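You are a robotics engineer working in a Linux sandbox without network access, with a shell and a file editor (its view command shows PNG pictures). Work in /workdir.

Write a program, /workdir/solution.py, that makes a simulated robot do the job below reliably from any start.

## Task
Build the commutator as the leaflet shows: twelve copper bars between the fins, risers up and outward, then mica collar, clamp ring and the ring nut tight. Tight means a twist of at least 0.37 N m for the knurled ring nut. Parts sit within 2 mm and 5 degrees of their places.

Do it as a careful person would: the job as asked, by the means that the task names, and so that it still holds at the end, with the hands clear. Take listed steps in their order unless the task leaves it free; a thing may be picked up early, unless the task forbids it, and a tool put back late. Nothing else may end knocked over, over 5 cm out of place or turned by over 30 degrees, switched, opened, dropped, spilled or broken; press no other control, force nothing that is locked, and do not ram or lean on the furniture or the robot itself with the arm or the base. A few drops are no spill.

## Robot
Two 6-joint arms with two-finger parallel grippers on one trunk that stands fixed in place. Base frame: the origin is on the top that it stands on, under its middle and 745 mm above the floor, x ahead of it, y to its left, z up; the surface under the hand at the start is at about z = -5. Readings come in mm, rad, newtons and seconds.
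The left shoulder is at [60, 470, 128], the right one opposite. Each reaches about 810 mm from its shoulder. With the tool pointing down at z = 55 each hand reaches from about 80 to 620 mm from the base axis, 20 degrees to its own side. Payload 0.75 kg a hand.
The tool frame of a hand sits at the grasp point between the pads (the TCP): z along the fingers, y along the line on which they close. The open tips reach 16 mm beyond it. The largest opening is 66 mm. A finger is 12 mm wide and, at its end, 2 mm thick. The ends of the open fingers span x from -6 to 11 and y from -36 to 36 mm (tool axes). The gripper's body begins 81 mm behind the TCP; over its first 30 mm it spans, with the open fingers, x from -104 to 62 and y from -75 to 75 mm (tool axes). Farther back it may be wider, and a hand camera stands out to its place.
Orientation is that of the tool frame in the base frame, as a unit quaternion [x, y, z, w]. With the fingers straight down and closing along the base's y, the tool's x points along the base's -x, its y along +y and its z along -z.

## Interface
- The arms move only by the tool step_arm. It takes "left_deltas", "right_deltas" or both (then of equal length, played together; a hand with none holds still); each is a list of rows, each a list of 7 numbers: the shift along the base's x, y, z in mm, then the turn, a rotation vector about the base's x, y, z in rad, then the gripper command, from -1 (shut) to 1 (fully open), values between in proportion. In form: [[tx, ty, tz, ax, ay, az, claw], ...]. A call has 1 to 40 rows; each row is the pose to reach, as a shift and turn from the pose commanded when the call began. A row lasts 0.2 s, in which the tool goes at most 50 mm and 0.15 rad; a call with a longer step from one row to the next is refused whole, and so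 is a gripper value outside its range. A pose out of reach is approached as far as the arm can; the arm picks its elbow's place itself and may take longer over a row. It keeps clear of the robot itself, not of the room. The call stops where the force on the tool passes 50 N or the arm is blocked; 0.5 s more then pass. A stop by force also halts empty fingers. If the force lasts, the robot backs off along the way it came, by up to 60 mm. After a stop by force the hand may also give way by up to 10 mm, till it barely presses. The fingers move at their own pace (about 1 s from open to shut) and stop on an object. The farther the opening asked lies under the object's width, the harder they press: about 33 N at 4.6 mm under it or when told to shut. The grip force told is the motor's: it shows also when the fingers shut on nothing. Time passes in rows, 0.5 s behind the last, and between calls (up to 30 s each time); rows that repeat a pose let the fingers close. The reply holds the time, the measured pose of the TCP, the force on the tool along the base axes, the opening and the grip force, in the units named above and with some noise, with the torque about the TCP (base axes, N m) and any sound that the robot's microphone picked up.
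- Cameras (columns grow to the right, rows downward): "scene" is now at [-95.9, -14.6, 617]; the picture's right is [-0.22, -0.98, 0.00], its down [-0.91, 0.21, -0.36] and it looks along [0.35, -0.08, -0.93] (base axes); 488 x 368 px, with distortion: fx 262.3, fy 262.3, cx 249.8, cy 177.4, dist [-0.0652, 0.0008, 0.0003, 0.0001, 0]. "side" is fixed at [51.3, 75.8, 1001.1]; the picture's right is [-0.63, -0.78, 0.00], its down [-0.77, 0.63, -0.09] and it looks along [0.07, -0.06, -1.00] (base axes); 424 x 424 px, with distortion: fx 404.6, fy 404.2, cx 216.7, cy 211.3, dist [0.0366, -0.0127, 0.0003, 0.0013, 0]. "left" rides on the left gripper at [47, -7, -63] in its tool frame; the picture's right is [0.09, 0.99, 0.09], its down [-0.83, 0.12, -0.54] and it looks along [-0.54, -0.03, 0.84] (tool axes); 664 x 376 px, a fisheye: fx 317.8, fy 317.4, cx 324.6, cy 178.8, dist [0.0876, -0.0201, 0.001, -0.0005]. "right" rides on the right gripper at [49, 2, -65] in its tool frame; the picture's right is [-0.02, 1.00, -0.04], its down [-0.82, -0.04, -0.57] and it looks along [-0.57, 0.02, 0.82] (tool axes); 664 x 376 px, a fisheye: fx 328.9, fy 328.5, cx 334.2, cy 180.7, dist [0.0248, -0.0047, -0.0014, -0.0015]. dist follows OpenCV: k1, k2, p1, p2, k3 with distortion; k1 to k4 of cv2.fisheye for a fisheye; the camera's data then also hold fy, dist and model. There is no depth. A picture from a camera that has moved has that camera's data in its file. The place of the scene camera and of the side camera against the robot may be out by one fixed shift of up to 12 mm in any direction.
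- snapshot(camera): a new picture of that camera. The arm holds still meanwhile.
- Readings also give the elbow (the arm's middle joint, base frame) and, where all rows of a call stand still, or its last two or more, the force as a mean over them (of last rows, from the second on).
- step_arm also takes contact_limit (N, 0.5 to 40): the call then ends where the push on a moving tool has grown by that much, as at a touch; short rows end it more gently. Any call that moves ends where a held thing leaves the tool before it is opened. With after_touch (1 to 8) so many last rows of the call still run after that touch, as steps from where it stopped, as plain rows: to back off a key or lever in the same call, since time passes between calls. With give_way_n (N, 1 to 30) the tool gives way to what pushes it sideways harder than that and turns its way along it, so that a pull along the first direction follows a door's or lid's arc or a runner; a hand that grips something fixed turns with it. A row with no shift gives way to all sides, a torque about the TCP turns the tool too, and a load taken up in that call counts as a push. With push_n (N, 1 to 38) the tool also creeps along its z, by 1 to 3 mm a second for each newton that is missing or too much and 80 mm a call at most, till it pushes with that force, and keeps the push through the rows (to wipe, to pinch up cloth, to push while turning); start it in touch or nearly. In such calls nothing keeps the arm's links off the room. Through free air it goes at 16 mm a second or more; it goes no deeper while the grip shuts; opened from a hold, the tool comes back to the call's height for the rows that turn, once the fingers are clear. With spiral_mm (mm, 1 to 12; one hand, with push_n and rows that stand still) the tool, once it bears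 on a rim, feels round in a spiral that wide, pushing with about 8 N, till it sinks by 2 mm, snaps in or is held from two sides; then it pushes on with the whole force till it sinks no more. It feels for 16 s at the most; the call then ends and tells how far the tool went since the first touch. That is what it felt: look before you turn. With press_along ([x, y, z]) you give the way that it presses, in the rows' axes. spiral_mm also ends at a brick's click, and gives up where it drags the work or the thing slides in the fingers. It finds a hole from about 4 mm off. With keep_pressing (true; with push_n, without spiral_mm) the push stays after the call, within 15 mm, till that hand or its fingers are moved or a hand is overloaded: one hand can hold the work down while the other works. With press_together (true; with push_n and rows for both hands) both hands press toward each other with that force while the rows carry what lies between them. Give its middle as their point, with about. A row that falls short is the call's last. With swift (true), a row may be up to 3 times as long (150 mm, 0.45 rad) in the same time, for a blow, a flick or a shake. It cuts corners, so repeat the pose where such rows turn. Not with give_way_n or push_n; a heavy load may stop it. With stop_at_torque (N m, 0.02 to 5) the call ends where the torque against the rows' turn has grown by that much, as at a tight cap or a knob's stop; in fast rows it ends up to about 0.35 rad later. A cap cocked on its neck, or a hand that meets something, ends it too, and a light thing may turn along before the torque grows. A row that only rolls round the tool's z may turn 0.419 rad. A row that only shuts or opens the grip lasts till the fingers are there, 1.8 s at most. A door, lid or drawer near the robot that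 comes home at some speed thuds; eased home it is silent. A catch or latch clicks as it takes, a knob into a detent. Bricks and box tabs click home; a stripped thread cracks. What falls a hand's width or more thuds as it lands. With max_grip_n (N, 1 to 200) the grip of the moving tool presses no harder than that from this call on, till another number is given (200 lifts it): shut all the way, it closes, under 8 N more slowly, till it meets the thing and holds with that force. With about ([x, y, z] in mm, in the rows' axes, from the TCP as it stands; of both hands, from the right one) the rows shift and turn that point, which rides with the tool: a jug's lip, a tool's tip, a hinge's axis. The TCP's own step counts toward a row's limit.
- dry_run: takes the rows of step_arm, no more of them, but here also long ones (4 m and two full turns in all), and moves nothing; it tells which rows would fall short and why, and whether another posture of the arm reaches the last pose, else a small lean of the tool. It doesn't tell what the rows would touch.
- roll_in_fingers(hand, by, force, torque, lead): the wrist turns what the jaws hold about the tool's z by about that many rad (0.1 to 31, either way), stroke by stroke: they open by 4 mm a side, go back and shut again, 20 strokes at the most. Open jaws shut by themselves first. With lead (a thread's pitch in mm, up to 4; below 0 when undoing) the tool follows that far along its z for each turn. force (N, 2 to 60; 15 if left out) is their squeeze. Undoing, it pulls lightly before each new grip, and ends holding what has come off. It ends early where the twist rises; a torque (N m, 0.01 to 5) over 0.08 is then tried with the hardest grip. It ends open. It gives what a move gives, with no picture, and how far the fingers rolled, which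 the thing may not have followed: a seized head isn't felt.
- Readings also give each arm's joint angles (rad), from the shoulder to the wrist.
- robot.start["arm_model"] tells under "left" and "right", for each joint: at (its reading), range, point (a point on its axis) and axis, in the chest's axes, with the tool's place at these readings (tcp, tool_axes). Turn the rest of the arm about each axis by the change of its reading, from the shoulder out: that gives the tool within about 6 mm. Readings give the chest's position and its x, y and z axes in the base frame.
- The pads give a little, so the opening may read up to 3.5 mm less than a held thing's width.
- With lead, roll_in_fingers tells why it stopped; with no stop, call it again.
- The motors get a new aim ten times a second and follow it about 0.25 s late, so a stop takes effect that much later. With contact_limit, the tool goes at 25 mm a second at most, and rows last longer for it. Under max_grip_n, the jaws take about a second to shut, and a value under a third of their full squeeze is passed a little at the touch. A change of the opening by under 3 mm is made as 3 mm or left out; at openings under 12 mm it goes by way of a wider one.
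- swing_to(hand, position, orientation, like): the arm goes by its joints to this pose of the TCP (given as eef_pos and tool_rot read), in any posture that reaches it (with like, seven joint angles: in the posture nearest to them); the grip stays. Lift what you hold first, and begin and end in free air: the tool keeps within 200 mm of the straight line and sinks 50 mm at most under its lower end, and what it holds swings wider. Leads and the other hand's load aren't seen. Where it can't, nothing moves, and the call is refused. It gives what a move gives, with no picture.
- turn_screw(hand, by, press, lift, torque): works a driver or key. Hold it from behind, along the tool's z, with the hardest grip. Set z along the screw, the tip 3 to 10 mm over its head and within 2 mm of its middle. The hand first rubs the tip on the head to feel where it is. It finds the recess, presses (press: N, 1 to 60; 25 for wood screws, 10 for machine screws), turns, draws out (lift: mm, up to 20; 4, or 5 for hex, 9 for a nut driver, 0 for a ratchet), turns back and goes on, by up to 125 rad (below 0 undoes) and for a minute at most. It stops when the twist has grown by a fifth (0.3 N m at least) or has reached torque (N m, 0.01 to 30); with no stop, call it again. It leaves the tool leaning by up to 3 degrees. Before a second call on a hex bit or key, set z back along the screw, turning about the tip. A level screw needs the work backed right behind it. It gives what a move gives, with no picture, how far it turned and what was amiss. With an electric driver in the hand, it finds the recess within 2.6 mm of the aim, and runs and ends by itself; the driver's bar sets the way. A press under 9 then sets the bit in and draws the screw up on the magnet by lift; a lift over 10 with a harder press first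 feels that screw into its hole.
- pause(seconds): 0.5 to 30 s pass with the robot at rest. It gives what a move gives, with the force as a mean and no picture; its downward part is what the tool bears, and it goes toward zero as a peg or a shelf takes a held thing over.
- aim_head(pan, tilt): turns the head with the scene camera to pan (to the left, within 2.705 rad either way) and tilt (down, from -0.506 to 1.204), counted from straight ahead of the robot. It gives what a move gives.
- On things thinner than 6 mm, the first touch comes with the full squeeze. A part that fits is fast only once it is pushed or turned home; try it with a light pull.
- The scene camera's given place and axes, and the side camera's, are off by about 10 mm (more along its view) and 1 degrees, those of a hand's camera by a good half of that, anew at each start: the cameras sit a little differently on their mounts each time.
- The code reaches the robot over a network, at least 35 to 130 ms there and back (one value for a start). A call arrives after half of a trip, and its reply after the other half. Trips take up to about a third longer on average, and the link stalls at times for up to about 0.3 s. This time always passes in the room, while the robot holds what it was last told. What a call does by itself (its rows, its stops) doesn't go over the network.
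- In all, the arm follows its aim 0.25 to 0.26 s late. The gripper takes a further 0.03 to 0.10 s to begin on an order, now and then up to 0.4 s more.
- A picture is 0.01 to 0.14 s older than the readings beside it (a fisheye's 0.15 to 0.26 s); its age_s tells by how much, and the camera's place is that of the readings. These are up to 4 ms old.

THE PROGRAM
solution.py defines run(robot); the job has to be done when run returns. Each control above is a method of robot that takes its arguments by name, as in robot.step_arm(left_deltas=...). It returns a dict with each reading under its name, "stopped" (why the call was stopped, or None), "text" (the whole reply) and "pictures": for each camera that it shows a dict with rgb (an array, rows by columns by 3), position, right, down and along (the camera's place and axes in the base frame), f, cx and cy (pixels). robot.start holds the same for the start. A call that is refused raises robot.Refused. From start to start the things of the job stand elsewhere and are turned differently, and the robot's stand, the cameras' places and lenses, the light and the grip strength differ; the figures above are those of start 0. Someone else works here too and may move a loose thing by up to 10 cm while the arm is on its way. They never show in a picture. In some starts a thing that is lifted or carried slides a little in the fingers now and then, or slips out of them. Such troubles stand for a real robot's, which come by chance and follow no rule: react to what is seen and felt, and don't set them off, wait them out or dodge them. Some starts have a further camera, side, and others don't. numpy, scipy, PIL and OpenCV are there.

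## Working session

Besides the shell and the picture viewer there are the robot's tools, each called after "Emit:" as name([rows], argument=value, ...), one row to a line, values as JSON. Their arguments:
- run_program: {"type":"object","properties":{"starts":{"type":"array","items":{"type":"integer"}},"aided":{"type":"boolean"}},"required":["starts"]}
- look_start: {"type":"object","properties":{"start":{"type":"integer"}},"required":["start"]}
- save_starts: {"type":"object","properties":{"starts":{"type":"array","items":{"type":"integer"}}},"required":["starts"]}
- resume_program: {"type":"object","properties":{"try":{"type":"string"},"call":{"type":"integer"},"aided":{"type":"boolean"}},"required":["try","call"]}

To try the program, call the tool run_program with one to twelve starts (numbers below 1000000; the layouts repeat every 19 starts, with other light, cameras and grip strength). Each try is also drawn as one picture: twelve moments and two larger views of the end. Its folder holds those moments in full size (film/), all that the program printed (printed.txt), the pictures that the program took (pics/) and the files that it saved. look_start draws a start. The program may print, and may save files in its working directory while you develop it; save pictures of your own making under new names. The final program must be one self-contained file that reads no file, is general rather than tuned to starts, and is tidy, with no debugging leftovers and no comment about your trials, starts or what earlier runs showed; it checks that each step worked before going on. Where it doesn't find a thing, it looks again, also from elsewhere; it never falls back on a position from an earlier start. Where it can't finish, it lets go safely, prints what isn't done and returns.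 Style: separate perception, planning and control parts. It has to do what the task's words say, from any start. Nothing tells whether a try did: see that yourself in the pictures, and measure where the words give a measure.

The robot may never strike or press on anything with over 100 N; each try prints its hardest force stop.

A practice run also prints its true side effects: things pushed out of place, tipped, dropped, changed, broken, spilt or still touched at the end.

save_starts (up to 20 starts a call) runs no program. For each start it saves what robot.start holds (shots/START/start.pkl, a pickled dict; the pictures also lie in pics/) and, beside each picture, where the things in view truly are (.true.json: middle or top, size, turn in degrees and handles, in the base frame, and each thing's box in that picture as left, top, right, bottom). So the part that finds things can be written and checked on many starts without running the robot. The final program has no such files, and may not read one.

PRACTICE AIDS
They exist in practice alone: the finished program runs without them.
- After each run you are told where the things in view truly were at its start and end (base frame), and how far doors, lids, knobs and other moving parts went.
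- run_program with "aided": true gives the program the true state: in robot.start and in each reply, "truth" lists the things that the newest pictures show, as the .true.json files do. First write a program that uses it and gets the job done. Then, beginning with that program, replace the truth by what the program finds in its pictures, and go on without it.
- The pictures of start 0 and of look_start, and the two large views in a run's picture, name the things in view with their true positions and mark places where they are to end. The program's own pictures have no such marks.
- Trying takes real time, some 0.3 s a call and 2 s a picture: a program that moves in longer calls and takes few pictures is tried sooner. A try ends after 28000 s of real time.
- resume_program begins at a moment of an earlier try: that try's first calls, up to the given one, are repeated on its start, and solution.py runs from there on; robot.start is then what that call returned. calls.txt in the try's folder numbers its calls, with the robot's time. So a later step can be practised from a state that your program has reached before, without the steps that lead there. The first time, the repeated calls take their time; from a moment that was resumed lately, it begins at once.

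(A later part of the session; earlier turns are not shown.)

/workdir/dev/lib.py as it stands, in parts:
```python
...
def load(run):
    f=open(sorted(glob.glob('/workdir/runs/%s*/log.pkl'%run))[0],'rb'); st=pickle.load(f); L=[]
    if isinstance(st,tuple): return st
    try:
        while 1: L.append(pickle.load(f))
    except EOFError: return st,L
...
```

```bash
cd /workdir && cat src/a_geometry.py src/c_parts.py src/e_look.py
```

```text
"""Builds the commutator: twelve bars, the mica collar, the clamp ring and the ring nut.

Lengths are in mm, angles in rad, and a pose is a 4 x 4 matrix.
"""
import contextlib
import copy
import itertools

import cv2
import numpy as np
from scipy.optimize import least_squares, linear_sum_assignment
from scipy.spatial import ConvexHull
from scipy.spatial.transform import Rotation

# ======================================================================================
# Geometry
# ======================================================================================

DEG = np.pi / 180
X, Y, Z = np.eye(3)
DOWN = np.diag([-1.0, 1.0, -1.0, 1.0])


def pose(rotation=None, position=(0, 0, 0)):
    result = np.eye(4)
    if rotation is not None:
        result[:3, :3] = rotation
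    result[:3, 3] = position
    return result


def shift(x=0.0, y=0.0, z=0.0):
    return pose(position=(x, y, z))


def rotation(vector):
    return cv2.Rodrigues(np.asarray(vector, float))[0]


def turn(axis, angle):
    return pose(rotation(axis * angle))


def rotation_vector(matrix):
    return Rotation.from_matrix(matrix[:3, :3]).as_rotvec()


def inverse(frame):
    return pose(frame[:3, :3].T, -frame[:3, :3].T @ frame[:3, 3])


def apply(frame, points):
    return np.asarray(points, float) @ frame[:3, :3].T + frame[:3, 3]


def moved(frame, twist):
    """The frame shifted by twist[:3] and turned about its own origin by twist[3:]."""
    return pose(rotation(twist[3:6]) @ frame[:3, :3], frame[:3, 3] + twist[:3])


def difference(goal, frame):
    """The twist that moves frame to goal."""
    return np.r_[goal[:3, 3] - frame[:3, 3], rotation_vector(goal[:3, :3] @ frame[:3, :3].T)]


def heading(frame):
    return np.arctan2(frame[1, 0], frame[0, 0])


def lean(frame):
    return np.arccos(np.clip(frame[2, 2], -1, 1))


def upright(frame):
    return shift(*frame[:3, 3]) @ turn(Z, heading(frame))


def wrapped(angle, period=2 * np.pi):
    return (angle + period / 2) % period - period / 2


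def length(vectors):
    return np.linalg.norm(vectors, axis=-1)


def unit(vectors):
    return vectors / np.maximum(length(vectors)[..., None], 1e-12)


def swing(axis, a, b):
    """The turn about the axis that takes a toward b."""
    return np.arctan2(axis @ np.cross(a, b), a @ b - (axis @ a) * (axis @ b))


# ======================================================================================
# Perception: the parts at their nominal size
# ======================================================================================


class Hub:
    """Origin on the axis at the floor of the slots, x through the middle of a slot."""

    SLOTS = 12
    CORE, CORE_TOP = 28.05, 33.35
    FIN, FIN_TOP, FIN_HALF = 43.95, 33.65, 0.8
    CUP_IN, CUP_OUT, CUP_TOP = 44.8, 51.55, 14.25
    DISC, SEAM = 50.95, -1.15
    SHAFT, SHAFT_TOP, THREAD_FOOT = 11.6, 75.15, 57.25
    PLATE, PLATE_TOP, PLATE_FOOT, CORNER = 71.4, -10.55, -21.15, 11.8
    TABLE = -23.1
    SEAT = 42.9

    @classmethod
    def turned_parts(cls):
        """What looks the same from all sides."""
        s = Shape(2.0)
        s.circle(cls.CORE, cls.CORE_TOP)
        s.tube(0, cls.CORE, 0, cls.CORE_TOP)
        s.circle(cls.CUP_IN, cls.CUP_TOP)
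        s.circle(cls.CUP_OUT, cls.CUP_TOP)
        s.circle(cls.DISC, cls.PLATE_TOP)
        s.circle(cls.DISC, cls.SEAM, weight=0.3)
        s.wall(cls.CUP_OUT, cls.PLATE_TOP, cls.CUP_TOP)
        s.tube(cls.CUP_IN, cls.DISC, -2, cls.CUP_TOP)
        s.tube(0, cls.DISC, cls.PLATE_TOP, -1)
        for z in (cls.CORE_TOP, cls.THREAD_FOOT, cls.SHAFT_TOP):
            s.circle(cls.SHAFT, z)
        s.wall(cls.SHAFT, cls.CORE_TOP, cls.SHAFT_TOP)
        s.tube(0, cls.SHAFT, 0, cls.SHAFT_TOP)
        return s

    @classmethod
    def shape(cls):
        s = cls.turned_parts()
        for k in range(cls.SLOTS):
            fin = turn(Z, (k + 0.5) * 2 * np.pi / cls.SLOTS)
            faces = (-cls.FIN_HALF, cls.FIN_HALF)
            for y in faces:
                s.line(*apply(fin, [[cls.CORE, y, cls.FIN_TOP], [cls.FIN, y, cls.FIN_TOP], [cls.FIN, y, 6]]))
            s.hull(apply(fin, list(itertools.product((20, cls.FIN), faces, (0, cls.FIN_TOP)))))
        straight, corners = cls.PLATE - cls.CORNER, []
        for k in range(4):
            side = turn(Z, k * np.pi / 2)
            for z in (cls.PLATE_TOP, cls.PLATE_FOOT):
                s.line(*apply(side, [[cls.PLATE, -straight, z], [cls.PLATE, straight, z]]))
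                s.circle(cls.CORNER, z, centre=apply(side, [straight, straight, 0]), start=k * np.pi / 2, span=np.pi / 2)
                corners += [apply(side, [straight + cls.CORNER * np.cos(a), straight + cls.CORNER * np.sin(a), z])
                            for a in np.linspace(0, np.pi / 2, 4)]
            s.circle(8.45, cls.PLATE_TOP + 1.3, centre=apply(side, [57.3, 57.3, 0]))
        s.hull(corners)
        return s


class Bar:
    """Origin at the foot between the outer corners, x along the riser."""

    NAME, COLOUR = "copper bar", "copper"
    HEIGHT, HALF_WIDTH = 48.3, 10.33
    INNER, INNER_HALF = -14.6, 6.55
    STEP, STEP_TOP = -6.4, 34.5
    RISER, RISER_HALF, RISER_FOOT = 11.9, 4.9, 36.7
    RADIUS = 16.0
    POCKET, POCKET_FLOOR, RACK_MARGIN = 11.6, 5.8, 27.0

    @staticmethod
    def middle():
        return np.array([-4.0, 0.0, 25.0])

    @staticmethod
    def body():
        """Points that show the part's colour."""
        return grid((Z, 15, 3), (Y, 4, 4)) + [-3, 0, 30]

    @classmethod
    def shape(cls, sunk=0.0):
        """sunk: how much of the foot is out of sight in a pocket."""
        s = Shape(1.0)
        top, root = cls.HEIGHT, 1.1
        step_half = np.interp(cls.STEP, [cls.INNER, 0], [cls.INNER_HALF, cls.HALF_WIDTH])
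        for side in (-1, 1):
            outer, inner, step, riser = side * np.array([cls.HALF_WIDTH, cls.INNER_HALF, step_half, cls.RISER_HALF])
            s.line([cls.STEP, 0, top], [cls.STEP, step, top], [0, outer, top], [root, riser, top],
                   [cls.RISER, riser, top], [cls.RISER, side, top], [5.3, side, top], [5.3, 0, top])
            s.line([0, outer, top], [0, outer, sunk])
            s.line([cls.STEP, step, top], [cls.STEP, step, cls.STEP_TOP], [cls.INNER, inner, cls.STEP_TOP],
                   [cls.INNER, inner, sunk])
            s.line([cls.INNER, inner, cls.STEP_TOP], [cls.INNER, 0, cls.STEP_TOP])
            s.line([cls.STEP, step, cls.STEP_TOP], [cls.STEP, 0, cls.STEP_TOP], weight=0.5)
            s.line([cls.RISER, riser, top], [cls.RISER, riser, cls.RISER_FOOT], [root, riser, cls.RISER_FOOT])
            s.line([cls.RISER, riser, cls.RISER_FOOT], [cls.RISER, 0, cls.RISER_FOOT])
            s.line([root, riser, top], [root, riser, cls.RISER_FOOT], weight=0.5)
            s.line([cls.RISER, side, top], [cls.RISER, side, 41.7], [cls.RISER, 0, 41.7], weight=0.5)
            if not sunk:
                s.line([1.2, 0, 0], [0, outer, 0], [cls.INNER, inner, 0], [cls.INNER, 0, 0])
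        for x, half, z in ((cls.INNER, cls.INNER_HALF, cls.STEP_TOP), (cls.STEP, step_half, top)):
            s.hull([[a, side * b, c] for a, b in ((0, cls.HALF_WIDTH), (x, half)) for side in (-1, 1) for c in (0, z)])
        s.hull(list(itertools.product((-1, cls.RISER), (-cls.RISER_HALF, cls.RISER_HALF), (cls.RISER_FOOT, top))))
        return s


class Round:
    """A part that goes over the shaft. Origin on its axis at its underside."""

    BORE = NECK = HEIGHT = RADIUS = FLANGE_TOP = 0.0

    @classmethod
    def middle(cls):
        return Z * cls.HEIGHT / 2

    @classmethod
    def body(cls):
        """Points that show the part's colour."""
        s = Shape(4.0)
        s.circle((cls.BORE + cls.RADIUS) / 2, cls.FLANGE_TOP or cls.HEIGHT)
        return s.points

    @classmethod
    def shape(cls):
        s = Shape(1.5)
        s.circle(cls.BORE, cls.HEIGHT)
        s.circle(cls.NECK, cls.HEIGHT)
        s.circle(cls.BORE, 0, weight=0.3)
        s.circle(cls.NECK, cls.FLANGE_TOP, weight=0.5)
        s.wall(cls.NECK, cls.FLANGE_TOP, cls.HEIGHT)
        s.tube(cls.BORE, cls.NECK, 0, cls.HEIGHT)
        if cls.FLANGE_TOP:
            s.circle(cls.RADIUS, cls.FLANGE_TOP)
            s.circle(cls.RADIUS, 0)
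            s.tube(cls.BORE, cls.RADIUS, 0, cls.FLANGE_TOP)
        return s


class Collar(Round):
    NAME, COLOUR = "mica collar", "amber"
    BORE, NECK, HEIGHT, RADIUS, FLANGE_TOP = 12.35, 15.7, 19.1, 35.3, 1.8
    SEAT = Hub.CORE_TOP


class ClampRing(Round):
    NAME, COLOUR = "clamp ring", "grey"
    BORE, NECK, HEIGHT, RADIUS, FLANGE_TOP = 16.35, 24.0, 23.2, 35.1, 5.3
    SEAT = Collar.SEAT + Collar.FLANGE_TOP


class Nut(Round):
    NAME, COLOUR = "ring nut", "grey"
    PITCH = 1.5
    BORE, NECK, HEIGHT, RADIUS = 12.0, 22.5, 12.5, 22.5
    SEAT = ClampRing.SEAT + ClampRing.HEIGHT


KINDS = Bar, Collar, ClampRing, Nut


class Fingers:
    """In the tool's frame."""

    PAD = np.array([3.0, 0.0, 11.0])
    OPEN = 66.0
    BODY_RADIUS, BODY_BACK = 128.0, 81.0

    @staticmethod
    def shape(gap):
        """The edges that the hand's camera sees."""
        s = Shape(1.2)
        for side in (-1, 1):
            far, near, outer, far_back, near_back, outer_back, recess = [
                np.array([x, side * (gap / 2 + y), z]) for x, y, z in
                ((-1.08, 0, 16), (8.79, 0, 15.9), (8.79, 1.55, 15.9), (-21.4, 5.6, -40), (16.5, 4, -24),
                 (17.5, 20.8, -28), (6.9, 4, -24))]
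            s.line(far, near, outer, weight=3)
            s.line(far, far_back)
            s.line(outer, outer_back)
            if gap > 20:
                s.line(near, near_back, weight=0.5)
                s.line(far, recess, weight=0.5)
        return s

    @staticmethod
    def solid(gap):
        s = Shape()
        for side in (-1, 1):
            for sections in ((((-1.1, 8.8), (0, 1.6), 16), ((-31, 25), (8.5, 38), -68)),
                             (((-10, 18), (20, 32), -29), ((-10, 21), (20, 52), -40), ((-30, 25), (20, 70), -80))):
                s.hull([[x, side * (gap / 2 + y), z] for xs, ys, z in sections for x in xs for y in ys])
        return s

    @staticmethod
    def bulk(gap):
        """Points on the outside of the fingers, the camera and the gripper's body."""
        fingers = [np.linspace([x0, side * (gap / 2 + 2), 16], [x1, side * min(gap / 2 + 48, 75), -81], 18)
                   for x0, x1 in ((-1, -31), (9, 25)) for side in (-1, 1)]
        camera = grid((X, 18, 18), (Y, 20, 20)) + [50, 0, -55]
        return np.vstack(fingers + [camera, grid((X, 83, 41.5), (Y, 75, 37.5)) + [-21, 0, -81]])


# ======================================================================================
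# Perception: finding things in the base frame
# ======================================================================================


class Look(View):
    """A picture from a hand's camera. Things that may stand in the way are (shape, pose) pairs."""

    TILE, RANGE = 30.0, 420.0

    def __init__(self, picture, arm):
        super().__init__(picture)
        self.arm, self.joints, self.fingers = arm, arm.joints, Fingers.solid(arm.gap)
        pixels = np.mgrid[2:self.size[0]:4, 2:self.size[1]:4].T
        hidden = self.fingers.hides(arm.mount[:3, 3], apply(arm.mount, 500 * self.rays(pixels)), 1.0)
        self.clear = cv2.resize(np.uint8(~hidden).reshape(pixels.shape[:2]), tuple(self.size))
        tones = np.log(cv2.GaussianBlur(np.asarray(picture["rgb"], np.float32), (0, 0), 0.7) + 12)
        tints = np.diff(tones, axis=2)
        tints -= np.median(tints[self.clear > 0][::16], axis=0)
        masks = {"copper": (tints @ [-2, 1] > 0.25) & (tints[..., 0] < -0.2),
                 "amber": tints.sum(2) < -0.3, "grey": tints.sum(2) > -0.3}
        self.colours = {name: mask * self.clear for name, mask in masks.items()}

    @property
    def tool(self):
        return self.arm.linkage.forward(self.joints + self.arm.offsets)

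    @property
    def camera(self):
        return self.tool @ self.arm.mount

    def blockers(self, things):
        back = inverse(self.camera)
        return [(self.fingers, inverse(self.arm.mount), 0.8)] + [(shape, back @ frame, 0.3) for shape, frame in things]

    def find(self, shape, expected, doubt, things=(), method=locate):
        camera = self.camera
        fit = method(self, shape, inverse(camera) @ expected, doubt, self.blockers(things))
        fit.place = camera @ fit.frame
        return fit

    def share(self, mask, points):
        """For each group of points, the share that falls on a mask."""
        points = apply(inverse(self.camera), points)
        pixels = self.project(points.reshape(-1, 3)).reshape(points.shape[:-1] + (2,))
        return (self.sample(mask, pixels) * self.inside(pixels)).mean(-1)

    def distance(self, points):
        return length(points - self.camera[:3, 3])

    def shows(self, points, share):
        """For each group of points, whether it is near enough and that share of it is in clear view."""
        return (self.share(self.clear, points) > share) & (self.distance(points[:, 0]) < self.RANGE)

    def sweep(self, shape, place, travels, samples):
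        back = inverse(self.camera)
        return sweep(self, shape, back @ place, travels @ back[:3, :3].T, samples=samples)

    def scan(self, shape, attitudes, tiles):
        """The best (score, pose) of the shape on each level tile, over all its attitudes."""
        travels = grid((X, self.TILE / 2, 1.5), (Y, self.TILE / 2, 1.5))
        found = []
        for tile in tiles:
            scores = np.array([self.sweep(shape, shift(*tile) @ attitude, travels, 100) for attitude in attitudes])
            attitude, travel = np.unravel_index(scores.argmax(), scores.shape)
            found.append((scores.max(), shift(*tile + travels[travel]) @ attitudes[attitude]))
        return found

    def votes(self, colour, points, things):
        """For each point, how much of the colour shows round it beside the things, and how much could."""
        free = self.clear.copy()
        for shape, place in things:
            corners = apply(inverse(self.camera) @ place, shape.points[::3])
            if corners[:, 2].min() > 20:
                cv2.fillConvexPoly(free, cv2.convexHull(np.int32(self.project(corners))), 0)
        free = np.float32(cv2.erode(free, np.ones((5, 5))))
        masks = [cv2.GaussianBlur(mask, (0, 0), 7) for mask in (free * self.colours[colour], free)]
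        batches = np.array_split(points[:, None], len(points) // 30000 + 1)
        return [np.concatenate([self.share(mask, batch) for batch in batches]) * (self.distance(points) < self.RANGE)
                for mask in masks]


def distinct(candidates, spacing, middle=(0, 0, 0)):
    """The best of the (score, pose) candidates in each neighbourhood, best first."""
    kept = []
    for score, frame in sorted(candidates, key=lambda candidate: -candidate[0]):
        if all(length(apply(frame, middle) - apply(other, middle)) > spacing for _, other in kept):
            kept.append((score, frame))
    return kept


def all_attitudes(spins, step=15 * DEG):
    """Turns that point a shape's z every way, each with so many spins about it."""
    attitudes = []
    for tilt in np.arange(0, np.pi + step / 2, step):
        count = max(1, round(2 * np.pi * np.sin(tilt) / step))
        attitudes += [turn(Z, 2 * np.pi * i / count) @ turn(Y, tilt) @ turn(Z, 2 * np.pi * (j + i / 2) / spins)
                      for i, j in itertools.product(range(count), range(spins))]
    return attitudes


def agree(looks, shape, place, doubt, things):
    """The fit near place that suits all the looks at once, in the base frame."""
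    for share in (1, 1, 0.3, 0.1):
        fits = [look.find(shape, place, share * doubt, things, refine) for look in looks]
        roots = [root_of(fit.information, [0.5] * 3 + [0.005] * 3) for fit in fits]
        pulls = [root @ difference(inverse(place) @ fit.place, np.eye(4)) for root, fit in zip(roots, fits)]
        twist = np.linalg.lstsq(np.vstack(roots + [np.diag(1 / doubt)]), np.ravel(pulls + [np.zeros(6)]), rcond=None)[0]
        place = stepped(place, twist)
    sight = sum(fit.sight for fit in fits) + 30
    return Fit(place, sum(fit.score * fit.sight for fit in fits) / sight, sight)


def tumble(looks, shape, places, doubt, things):
    """The best fit of a shape that lies about as one of the places says."""
    travels = grid((X, 16, 2), (Y, 16, 2), (Z, 12, 4))
    found = []
    for place in places:
        scores = sum(look.sweep(shape, place, travels, 70) for look in looks)
        found.append((scores.max(), shift(*travels[scores.argmax()]) @ place))
    found = sorted(found, key=lambda candidate: -candidate[0])[:12 + len(places) // 60]
    return max((agree(looks, shape, place, doubt, things) for _, place in found), key=lambda fit: fit.score * fit.sight)
```

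```bash
cd /workdir && cat dev/hook.py dev/e10.py dev/ed.py dev/tr.sh dev/plans.py tmp/t2.py; sed -n 150,215p src/d_fit.py
```

```text
# ---- development hooks (not part of the final program)
import pickle as _pk, time as _time, traceback as _tb
np.set_printoptions(suppress=True, linewidth=200, precision=2)
class _Log:
    f=None
    def append(s,e):
        if s.f is None: s.f=open('log.pkl','wb'); _pk.dump(_F[1].start,s.f)
        _pk.dump(e,s.f); s.f.flush()
def _load(run):
    import glob; f=open(sorted(glob.glob('/workdir/runs/%s*/log.pkl'%run))[0],'rb'); st=_pk.load(f); L=[]
    if isinstance(st,tuple): return st
    try:
        while 1: L.append(_pk.load(f))
    except EOFError: return st,L
LOG=_Log(); _F=[None]
def say(*a):
    if _F[0] is None: _F[0]=open('say.txt','w')
    print(*a,file=_F[0],flush=True)
def tw(d): return np.r_[d[:3],np.degrees(d[3:])].round(1)
def fr(T): return np.r_[T[:3,3],np.degrees(T[:2,2]),np.degrees(heading(T))].round(1)
class Spy:
    def __init__(s,robot):
        s._r=robot; s.n=0; s.pics=0; s.old=[]
        if 'REPLAY' in globals():
            s.start,log=_load(REPLAY[0])
            s.old=[e for e in log if e[2] is not None and e[3]<=REPLAY[1]]
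        else: s.start=robot.start
        _F.append(s)
    def __getattr__(s,k):
        f=getattr(s._r,k)
        if not callable(f) or k=='Refused': return f
        def g(**kw):
            if s.n<len(s.old):
                k0,kw0,r,_=s.old[s.n]; assert k0==k,('replay differs',s.n+1,k0,k)
                for key in kw:
                    if key.endswith('deltas') and (key not in kw0 or np.abs(np.subtract(kw[key][-1],kw0[key][-1])).max()>.05): say('   REPLAY MISMATCH',s.n+1)
            else: r=f(**kw)
            s.n+=1; s.last=r; LOG.append((k,kw,r,s.n))
            if k=='snapshot': s.pics+=1
            STD=("left_mean","right_mean",'time_s','left_eef','left_tool','left_wrist','left_torque','left_finger','left_grip','left_joint ','left_elbow','right_eef','right_tool','right_wrist','right_torque','right_finger','right_grip','right_joint ','right_elbow','chest','head','left joints allow','right joints allow')
            ex=[l for l in r.get('text','').split('\n') if not l.startswith(STD)]
            if ex and k!='snapshot': say('   #%d'%s.n,k,ex)
            return r
        return g
_move=Arm.move
def move(self,*g,**k):
    d=_move(self,*g,**k); say('   #%d'%self.robot.n,self.side[0],'move',g[-1][:3,3].round(1),'left',tw(d),'F',self.robot.last[self.side+'_wrist_force'],'gap',self.gap,'Tz',self.robot.last[self.side+'_torque'][2],'T' if k.get('touching') else '')
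    LOG.append(('move',dict(side=self.side,goal=g[-1],cmd=self.command,q=self.joints,touch=k.get('touching')),None,self.robot.n)); return d
Arm.move=move
_run=run
def run(robot):
    t=_time.process_time()
    try: _run(Spy(robot))
    except BaseException: say(_tb.format_exc()); print(_tb.format_exc()[-600:])
    finally:
        import resource; print('cpu',round(_time.process_time()-t),'MB',resource.getrusage(resource.RUSAGE_SELF).ru_maxrss//1000)
_learn=Lag.learn
def learn(self,*a):
    LOG.append(('learn',dict(side=self.linkage.shoulder[1]>0,a=a),None,_F[1].n)); _learn(self,*a)
Lag.learn=learn
_QUIET=[0]
def _wrap(cls,name,quiet=False,after=None):
    f=getattr(cls,name)
    def g(self,*a,**k):
        if not _QUIET[0]: say('#%d'%_F[1].n,name.upper(),*[getattr(x,'NAME','') for x in a])
        _QUIET[0]+=quiet
        try: r=f(self,*a,**k)
        finally: _QUIET[0]-=quiet
        if after: after(self,r,*a)
        return r
    setattr(cls,name,g)
_find=Look.find
def find(self,shape,exp,doubt,things=(),*m,**k):
    f=_find(self,shape,exp,doubt,things,*m,**k)
    if not _QUIET[0]:
        d=difference(inverse(exp)@f.place,np.eye(4))
        say('   #%d'%self.n,'find',len(shape.points),'score %.2f sight %d'%(f.score,f.sight),fr(f.place),'vs exp',tw(d))
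        LOG.append(('fit',dict(name=len(shape.points),px=self.edges(shape,f.frame,self.blockers(things))[2],frame=f.frame,score=f.score,sight=f.sight,d=d,who=_tb.extract_stack()[-2].name,args=(exp,doubt,[(len(s.points),T) for s,T in things]),cal=(self.arm.side,self.joints,self.arm.offsets,self.arm.mount,self.arm.gap)),None,self.n))
    return f
Look.find=find
_li=Look.__init__
def li(self,p,arm):
    _li(self,p,arm); self.n=_F[1].n; LOG.append(('view',dict(side=arm.side,joints=arm.joints,gap=arm.gap,tag=_tb.extract_stack()[-3].name),None,self.n))
Look.__init__=li
def _cal(c,r,*a):
    if c.hub is not None: say('   cal',r,fr(c.hub),round(c.scale,4),[np.degrees(a.offsets).round(1) for a in c.arms])
    LOG.append(('cal',dict(hub=c.hub,scale=c.scale,arms={a.side:(a.offsets,a.mount) for a in c.arms}),None,_F[1].n))
_wrap(Calibration,'see_fingers',after=lambda c,r,*a: say('   score',r))
_wrap(Calibration,'spot_hub',True,_cal); _wrap(Calibration,'see_hub',after=lambda *a: _QUIET[0] or _cal(*a))
_wrap(Scene,'search',True,lambda s,r,*a: [say('   ',p.kind.NAME,fr(p.place),round(p.score,2)) for p in s.loose])
_wrap(Planner,'choose',after=lambda s,p,*a: say('   plan',p.arm.side,round(p.cost,2),fr(p.part.place),'lean',round(np.degrees(lean(p.part.place))),'tilt',round(np.degrees(slant(p.grip))),'slant',round(np.degrees(slant(p.pick))),'width',round(p.width,1),round(p.opening),'roll',p.arm.joints_for(p.pick)[5].round(2),*(['RESCUE'] if p.seat is None else ['->',fr(p.seat),p.arm.joints_for(p.seat@p.grip)[5].round(2),'slack',p.arm.linkage.slack(p.seat@p.grip).round()])))
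for _c,_ns in((Builder,('insert_bar','slip_on','inspect','over_nut','tighten','leave')),(Hands,('take','release','hand_over','set_down','free','see_held')),(Scout,('survey','seek'))):
    for _n in _ns: _wrap(_c,_n)
_wrap(Planner,'close_views',after=lambda s,r,a,p,sc: say('   examined',p.round(),len(r)))
_wrap(Scene,'suspects',True,lambda s,r,*a: say('   ',[p.round().tolist() for p in r[:5]]))
_wrap(Scene,'identify',True)
_wrap(Builder,'stroke',after=lambda s,r,*a: (say('   twist',r,s.drags),r and print('twist',round(r,2))))
_tumble=tumble
def tumble(*a):
    f=_tumble(*a); say('   tumble %.2f'%f.score,fr(f.frame),'lean',round(np.degrees(lean(f.frame))))
    for l in a[0]: LOG.append(('fit',dict(name='t',px=l.edges(a[1],inverse(l.camera)@f.frame)[2],score=f.score,sight=f.sight,d=np.zeros(6),who='tumble'),None,l.n))
    return f
_locate=locate
def locate(*a,**k):
    f=_locate(*a,**k); say('   fingers %.2f'%f.score); return f
def _ti(self,m):
    Exception.__init__(self,m)
    if 'torque' not in str(m) and 'twist' not in str(m): say('TROUBLE',m); print('trouble #%d'%_F[1].n,str(m)[:90])
Trouble.__init__=_ti
_roll=Arm.roll
def roll(self,a,*r,**k):
    try: _roll(self,a,*r,**k)
    finally: say('   #%d roll %.1f'%(_F[1].n,np.degrees(a)),'q5 %.1f'%np.degrees(self.joints[5]),'tq',self.torque[2],'gap',self.gap,'F',_F[1].last[self.side+'_wrist_force'],'pad',apply(self.tool,Fingers.PAD).round(1))
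Arm.roll=roll
_grip=Arm.grip
def grip(self,*a,**k):
    _grip(self,*a,**k); say('   #%d grip'%_F[1].n,np.round(a),'gap',self.gap,'pad',apply(self.tool,Fingers.PAD).round(1))
Arm.grip=grip
# practice only: open the fingers on the way now and then, to exercise the recovery
DROP=dict(p={Bar:.4,Collar:.3,ClampRing:.8,Nut:.4},most=7,stop=None,seed=1)
_travel=Hands.travel; _D=dict(n=0,last=False,rng=None)
def travel(self,goal,hang=40.,radius=50.):
    plan=self.held; arm=self.arm
    if plan and plan.arm is arm and plan.seat is not None:
        if _D['rng'] is None: _D['rng']=np.random.default_rng([DROP['seed'],int(abs(arm.robot.start['left_eef_pos'][0])*10),int(arm.robot.start['pictures']['left']['f']*10)])
        rng=_D['rng']
        if not _D['last'] and _D['n']<DROP['most'] and rng.random()<DROP['p'][plan.part.kind]:
            _D['n']+=1; _D['last']=True
            path=[arm.joints]
            for g in self.planner.route(arm.tool,goal,self.scene.obstacles(),hang,radius): path+=arm.linkage.line(path[-1],arm.joints_for(g),40,.12)
            share=rng.uniform(0.1,1); n=int(share*(len(path)-1))
            aims=[arm.lag.aim(j,np.zeros(6),arm.load) for j in path[1:n+3]]; aims+=aims[-1:]*7
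            if len(aims)>40: k=len(aims)-30; arm.play(aims[:k]); aims=aims[k:]; n-=k
            op=2*(arm.gap+9)/66-1
            r=arm.robot.step_arm(**{arm.side+'_deltas':[difference(a,arm.command).tolist()+[op if n<=i<n+3 else -1] for i,a in enumerate(aims)]}); arm.read(r); arm.command=aims[-1]
            if r['stopped']: arm.lag.restart(); arm.command=arm.lag.aim(arm.joints,np.zeros(6),arm.load)
            say('DROPPED',plan.part.kind.NAME,round(share,2),arm.tool[:3,3])
            raise Trouble('let go %s no %d at %.2f'%(plan.part.kind.NAME,_D['n'],share))
        _D['last']=False
    return _travel(self,goal,hang,radius)
Hands.travel=travel
Builder.SETBACKS=24
_step=Builder.step
def step(self):
    _step(self)
    if DROP['stop'] and len(self.scene.fitted)>=DROP['stop']: self.tight=True
Builder.step=step
import glob
def sub(f,a,b):
    f=glob.glob('/workdir/src/%s_*.py'%f)[0] if len(f)==1 else f
    s=open(f).read(); assert s.count(a)==1,(f,a,s.count(a)); open(f,'w').write(s.replace(a,b))
def between(f,a,b,new):
    f=glob.glob('/workdir/src/%s_*.py'%f)[0] if len(f)==1 else f
    s=open(f).read(); assert s.count(a)==1,(f,a,s.count(a)); i=s.index(a); j=s.index(b,i) if b else len(s); open(f,'w').write(s[:i]+new+s[j:])
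#!/bin/bash
# tr.sh RUN [from] [to] : say.txt without the survey's moves
awk -v a=${2:-0} -v b=${3:-99999} '{ if (match($0,/#[0-9]+/)) n=substr($0,RSTART+1,RLENGTH-1)+0 } /^#[0-9]+ [A-Z]/ {q=($2=="SURVEY"||$2=="SEARCH"||$2=="CLOSE_VIEWS")} n>=a && n<=b && (!q || /^#/ || /TROUBLE|examined/)' /workdir/runs/$1*/say.txt | sed -e 's/  */ /g' -e 's/\[ /[/g' -e 's/ \]/]/g' -e 's/ Tz [-0-9.]*//' | cut -c1-170
# plans.py runs... : the planner's choices on the recorded scenes
import sys,re; exec(open('/workdir/dev/lib.py').read())
KN={k.NAME:k for k in KINDS}
def fromfr(s):
    v=[float(x) for x in s.split()]; return shift(*v[:3])@turn(Z,v[5]*DEG)
def scene_of(run):
    d=sorted(glob.glob('/workdir/runs/%s*'%run))[0]; st=pickle.load(open('/workdir/shots/%s/start.pkl'%d.split('start')[-1],'rb'))
    class Rb: start=st
    arms=[Arm(Rb,s) for s in('left','right')]
    t=open(d+'/say.txt').read(); a,b=t.split('SEARCH',1)
    m=re.findall(r'cal True \[(.*?)\] ([\d.]+) \[array\(\[(.*?)\]\), array\(\[(.*?)\]\)',a)[-1]
    sc=Scene(fromfr(m[0]),float(m[1]))
    for arm,o in zip(arms,m[2:]): arm.offsets=np.array(eval(o))*DEG; arm.mount=inverse(arm.reading)@View(st['pictures'][arm.side]).given
    for l in b.split('\n')[1:]:
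        m=re.match(r'\s+([a-z ]+) \[(.*?)\] [\d.]+',l)
        if not m: break
        if sc.lacks(KN[m[1]]): sc.loose.append(Part(KN[m[1]],fromfr(m[2])))
    sc.note_racks()
    return sc,Planner(arms,st['pictures']['scene']['position'])
if __name__=='__main__':
  for run in sys.argv[1:]:
    sc,P=scene_of(run); arm=P.arms[0]; out=[]; g=[]
    for kind in [Bar]*12+[Collar,ClampRing,Nut]:
        p=P.choose(sc,kind,arm); arm=p.arm; g.append(sc.clearances(apply(p.pick,Fingers.bulk(p.opening)),p.part)[0]); assert kind is not Bar or sc.in_rack(p.part)
        out.append('%s%.0f/%d'%(arm.side[0],p.cost,round(slant(p.grip)/DEG))); sc.loose.remove(p.part); sc.fitted.append(Part(kind,p.seat)); P.note(p)
    print(run[9:],*out,'gaps %.0f'%min(g[:12]),np.round(g[12:]),flush=True)
__name__='x'; exec(open('dev/plans.py').read())
sc,P=scene_of('022_start9')
sc.loose=[p for p in sc.loose if p.kind is not Bar]
for s in sc.seats(Bar):
    if abs(wrapped(heading(s)+171*DEG))>.2: sc.fitted.append(Part(Bar,s))
st,LOG=load('022_start9')
f=[kw for k,kw,r,n in LOG if k=='fit' and n==704][0]
part=Part(Bar,f['args'][0]); sc.loose.append(part); print(part.place)
for i in range(3):
    t=time.time(); p=P.rescue(sc,part); print(p.arm.side,p.cost,slant(p.grip)/DEG,slant(p.pick)/DEG,p.pinched,p.width,p.opening,p.from_above,p.from_below,sc.clearances(apply(p.pick,Fingers.bulk(p.opening)),part),time.time()-t); P.note(p)
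        along = view.sensitivity(points, normals) @ frame[:3, :3]
        jacobian = np.c_[along, np.cross(apply(inverse(frame), points), along)]
        back = difference(inverse(frame) @ prior, np.eye(4))
        twist = np.zeros(6)
        for _ in range(10):
            target, firmness, support = attraction(offsets, strength, jacobian @ twist, width)
            weighted = jacobian.T * (weights * firmness / (2 * width) ** 2)
            twist = np.linalg.solve(weighted @ jacobian + stiffness, weighted @ target + stiffness @ back)
        support -= np.mean([attraction(offsets, strength, jacobian @ twist + aside, width)[2]
                            for aside in (-6.5, -4.5, -2.8, 2.8, 4.5, 6.5)], axis=0)
        fit = Fit(stepped(frame, twist), weights @ support / weights.sum(), weights.sum(), weighted @ jacobian)
    return fit


def grid(*spans):
    """All combinations of steps along several (direction, half extent, step) spans."""
    points = np.zeros((1, 3))
    for direction, extent, step in spans:
        count = int(extent / step)
        points = (points[:, None] + np.outer(np.arange(-count, count + 1) * step, direction)).reshape(-1, 3)
    return points


def sweep(view, shape, frame, travels, blockers=(), samples=160):
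    """How well the shape's edges lie on the picture's after each of the travels."""
    _, points, pixels, normals, weights = view.edges(shape, frame, blockers)
    if len(points) < 12:
        return np.zeros(len(travels))
    chosen = np.searchsorted(np.cumsum(weights), (np.arange(samples) + 0.5) / samples * weights.sum())
    chosen, repeats = np.unique(chosen, return_counts=True)
    points, pixels, normals = points[chosen], pixels[chosen], normals[chosen]
    bins = np.round(np.arctan2(normals[:, 1], normals[:, 0]) / np.pi * View.BINS).astype(int) % View.BINS
    rates = np.stack([view.project(points + axis / 2) - view.project(points - axis / 2) for axis in (X, Y, Z)], 1)
    places = travels.astype(np.float32) @ rates.astype(np.float32) + pixels[:, None].astype(np.float32)
    total = np.zeros(len(travels))
    for k in np.unique(bins):
        total += repeats[bins == k] @ cv2.remap(view.edge_maps()[k], places[bins == k], None, cv2.INTER_NEAREST)
    return total / samples / 100


def locate(view, shape, expected, doubt, blockers=(), keep=4):
    """Finds a shape within about twice the doubt of its expected pose."""
    distance = length(expected[:3, 3])
    ray = expected[:3, 3] / distance
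    side = unit(np.cross(ray, Y))
    pixel = distance / view.focal[0]
    radius = length(shape.points[:, :2]).mean()
    spread = 2 * max(doubt[:3])
    step = max(2 * pixel, spread / 30)
    across = grid((side, spread, step), (np.cross(ray, side), spread, step))
    candidates = []
    for spin in grid((Z, min(2 * doubt[5], np.pi), 4 * pixel / radius)):
        for depth in grid((ray, spread, 4 * pixel * distance / radius)):
            frame = shift(*depth) @ expected @ pose(rotation(spin))
            scores = sweep(view, shape, frame, across, blockers)
            strain = (((across + depth) @ expected[:3, :3] / (np.array(doubt[:3]) + 4 * pixel)) ** 2).sum(1)
            scores -= 0.002 * strain
            candidates.append((scores.max(), shift(*across[scores.argmax()]) @ frame))
    starts = [frame for _, frame in sorted(candidates, key=lambda c: -c[0])[:keep]]
    fits = [refine(view, shape, frame, doubt, blockers, expected) for frame in starts]
    return max(fits, key=lambda fit: fit.score * fit.sight / (fit.sight + 10))
```

```bash
cd /workdir; ls runs | tail -12; ls runs/023_start12; cat shots/18/pics/000_scene.true.json | python -c "
import json,sys
d=json.load(sys.stdin)
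print(str(d)[:1500])"
```

```text
021_start2
021_start9
022_start13
022_start16
022_start4
022_start9
023_start0
023_start12
023_start16
023_start18
023_start7
023_start9
calls.txt
film
film.png
log.pkl
pics
printed.txt
say.txt
solution.py
{'time_s': 0.0, 'things': [{'name': 'copper bar', 'centre': [269.0, 242.0, 21.0], 'size': [27.0, 21.0, 49.0], 'yaw': -17.0, 'tilt': 0, 'foot_top_z': [-4.0, 45.0], 'box': [92, 165, 108, 181]}, {'name': 'copper bar', 'centre': [258.0, 201.0, 21.0], 'size': [27.0, 21.0, 49.0], 'yaw': -24.0, 'tilt': 0, 'foot_top_z': [-4.0, 45.0], 'box': [108, 165, 123, 181]}, {'name': 'copper bar', 'centre': [244.0, 158.0, 21.0], 'size': [27.0, 21.0, 49.0], 'yaw': -17.0, 'tilt': 0, 'foot_top_z': [-4.0, 45.0], 'box': [126, 165, 140, 181]}, {'name': 'copper bar', 'centre': [335.0, 223.0, 21.0], 'size': [27.0, 21.0, 49.0], 'yaw': -17.0, 'tilt': 0, 'foot_top_z': [-4.0, 45.0], 'box': [98, 141, 113, 158]}, {'name': 'copper bar', 'centre': [322.0, 180.0, 21.0], 'size': [27.0, 21.0, 49.0], 'yaw': -29.0, 'tilt': 0, 'foot_top_z': [-4.0, 45.0], 'box': [115, 141, 128, 157]}, {'name': 'copper bar', 'centre': [310.0, 138.0, 21.0], 'size': [27.0, 21.0, 49.0], 'yaw': -17.0, 'tilt': 0, 'foot_top_z': [-4.0, 45.0], 'box': [131, 141, 144, 158]}, {'name': 'copper bar', 'centre': [178.0, -162.0, 21.0], 'size': [27.0, 21.0, 49.0], 'yaw': -29.0, 'tilt': 0, 'foot_top_z': [-4.0, 45.0], 'box': [257, 156, 268, 174]}, {'name': 'copper bar', 'centre': [157.0, -200.0, 21.0], 'size': [27.0, 21.0, 49.0], 'yaw': -24.0, 'tilt': 0, 'foot_top_z': [-4.0, 45.0], 'box': [274, 160, 285, 177]}, {'name': 'copper bar', 'centre': [136.0, -239.0, 21.0], 'size': [27.0, 21.0, 49.0], 'yaw': -29.0, 'tilt': 0, 'foot_top_z': [-4.0, 45.0], 'box': [
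```

View /workdir/start0/pics/000_scene.png

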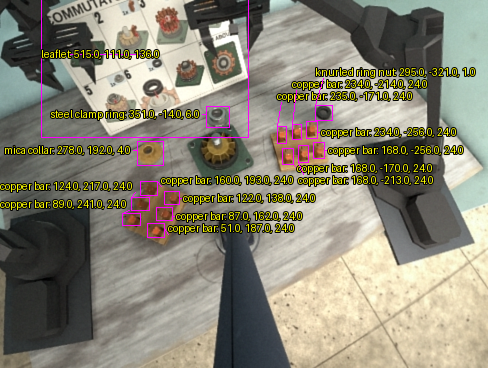

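```bash
cd /workdir && python - <<'E'
import json,glob,numpy as np
for s in range(19):
    seen={}
    for f in glob.glob('shots/%d/pics/*.true.json'%s):
        for t in json.load(open(f))['things']:
            if t['name']!='copper bar': seen[t['name']]=t
    l=seen.get('leaflet')
    o=''
    if l:
        a=np.radians(l['yaw']); c=np.array(l['centre'][:2]); R=np.array([[np.cos(a),-np.sin(a)],[np.sin(a),np.cos(a)]])
        cs=np.array([c+R@[i*l['size'][0]/2,j*l['size'][1]/2] for i in(-1,1) for j in(-1,1)])
        o=(l['size'],l['yaw'],cs[cs[:,0].argsort()[:2]].round().tolist())
    print(s,o,{k[-8:]:v['centre'][:2] for k,v in seen.items() if k!='leaflet'})
E
```

```text
0 ([449.0, 206.0, 283.0], -75.0, [[357.0, 301.0], [474.0, -133.0]]) {'a collar': [278.0, 192.0], 'amp ring': [351.0, -14.0], 'ring nut': [295.0, -321.0]}
1 ([447.0, 205.0, 283.0], -87.0, [[404.0, 187.0], [427.0, -260.0]]) {'a collar': [307.0, 101.0], 'amp ring': [311.0, -186.0], 'ring nut': [402.0, -323.0]}
2  {'a collar': [383.0, 86.0], 'amp ring': [326.0, -191.0], 'ring nut': [262.0, -315.0], 'et block': [245.0, 163.0]}
3 ([448.0, 205.0, 283.0], -93.0, [[392.0, -184.0], [415.0, 263.0]]) {'a collar': [259.0, -259.0], 'amp ring': [276.0, -145.0], 'ring nut': [326.0, 240.0]}
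4  {'a collar': [416.0, -224.0], 'amp ring': [403.0, 94.0], 'ring nut': [382.0, -355.0], 'et block': [245.0, 92.0]}
5  {'a collar': [419.0, 152.0], 'amp ring': [391.0, -250.0], 'ring nut': [495.0, -300.0], 'et block': [186.0, 140.0]}
6 ([427.0, 196.0, 270.0], -100.0, [[428.0, -299.0], [503.0, 121.0]]) {'a collar': [351.0, 177.0], 'amp ring': [378.0, -147.0], 'ring nut': [344.0, -287.0]}
7  {'a collar': [313.0, -197.0], 'amp ring': [379.0, 50.0], 'ring nut': [294.0, -288.0], 'et block': [224.0, 148.0]}
8  {'a collar': [406.0, -244.0], 'amp ring': [328.0, 237.0], 'ring nut': [348.0, -181.0], 'et block': [206.0, -189.0]}
9 ([436.0, 200.0, 275.0], -80.0, [[374.0, 331.0], [449.0, -98.0]]) {'a collar': [363.0, -240.0], 'amp ring': [353.0, -47.0], 'ring nut': [353.0, 145.0]}
10  {'a collar': [428.0, 177.0], 'amp ring': [424.0, -208.0], 'ring nut': [348.0, -349.0], 'et block': [185.0, 104.0]}
11 ([420.0, 193.0, 266.0], -88.0, [[410.0, 240.0], [425.0, -180.0]]) {'a collar': [292.0, -150.0], 'amp ring': [262.0, 132.0], 'ring nut': [292.0, -263.0]}
12  {'a collar': [335.0, -196.0], 'amp ring': [448.0, 29.0], 'ring nut': [281.0, -405.0], 'et block': [235.0, 111.0]}
13  {'a collar': [242.0, 239.0], 'amp ring': [370.0, -130.0], 'ring nut': [217.0, -334.0], 'et block': [221.0, -195.0]}
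14 ([407.0, 187.0, 257.0], -91.0, [[414.0, -192.0], [421.0, 215.0]]) {'a collar': [317.0, -218.0], 'amp ring': [316.0, 196.0], 'ring nut': [231.0, -342.0]}
15  {'a collar': [316.0, 218.0], 'amp ring': [351.0, -91.0], 'ring nut': [380.0, -219.0], 'et block': [181.0, 280.0]}
16  {'a collar': [387.0, 143.0], 'amp ring': [397.0, -149.0], 'ring nut': [421.0, -246.0], 'et block': [215.0, -202.0]}
17  {'a collar': [447.0, -24.0], 'amp ring': [405.0, 162.0], 'ring nut': [402.0, -126.0], 'et block': [280.0, -217.0]}
18  {'a collar': [412.0, 108.0], 'amp ring': [400.0, -151.0], 'ring nut': [390.0, -247.0], 'et block': [285.0, 192.0]}
```

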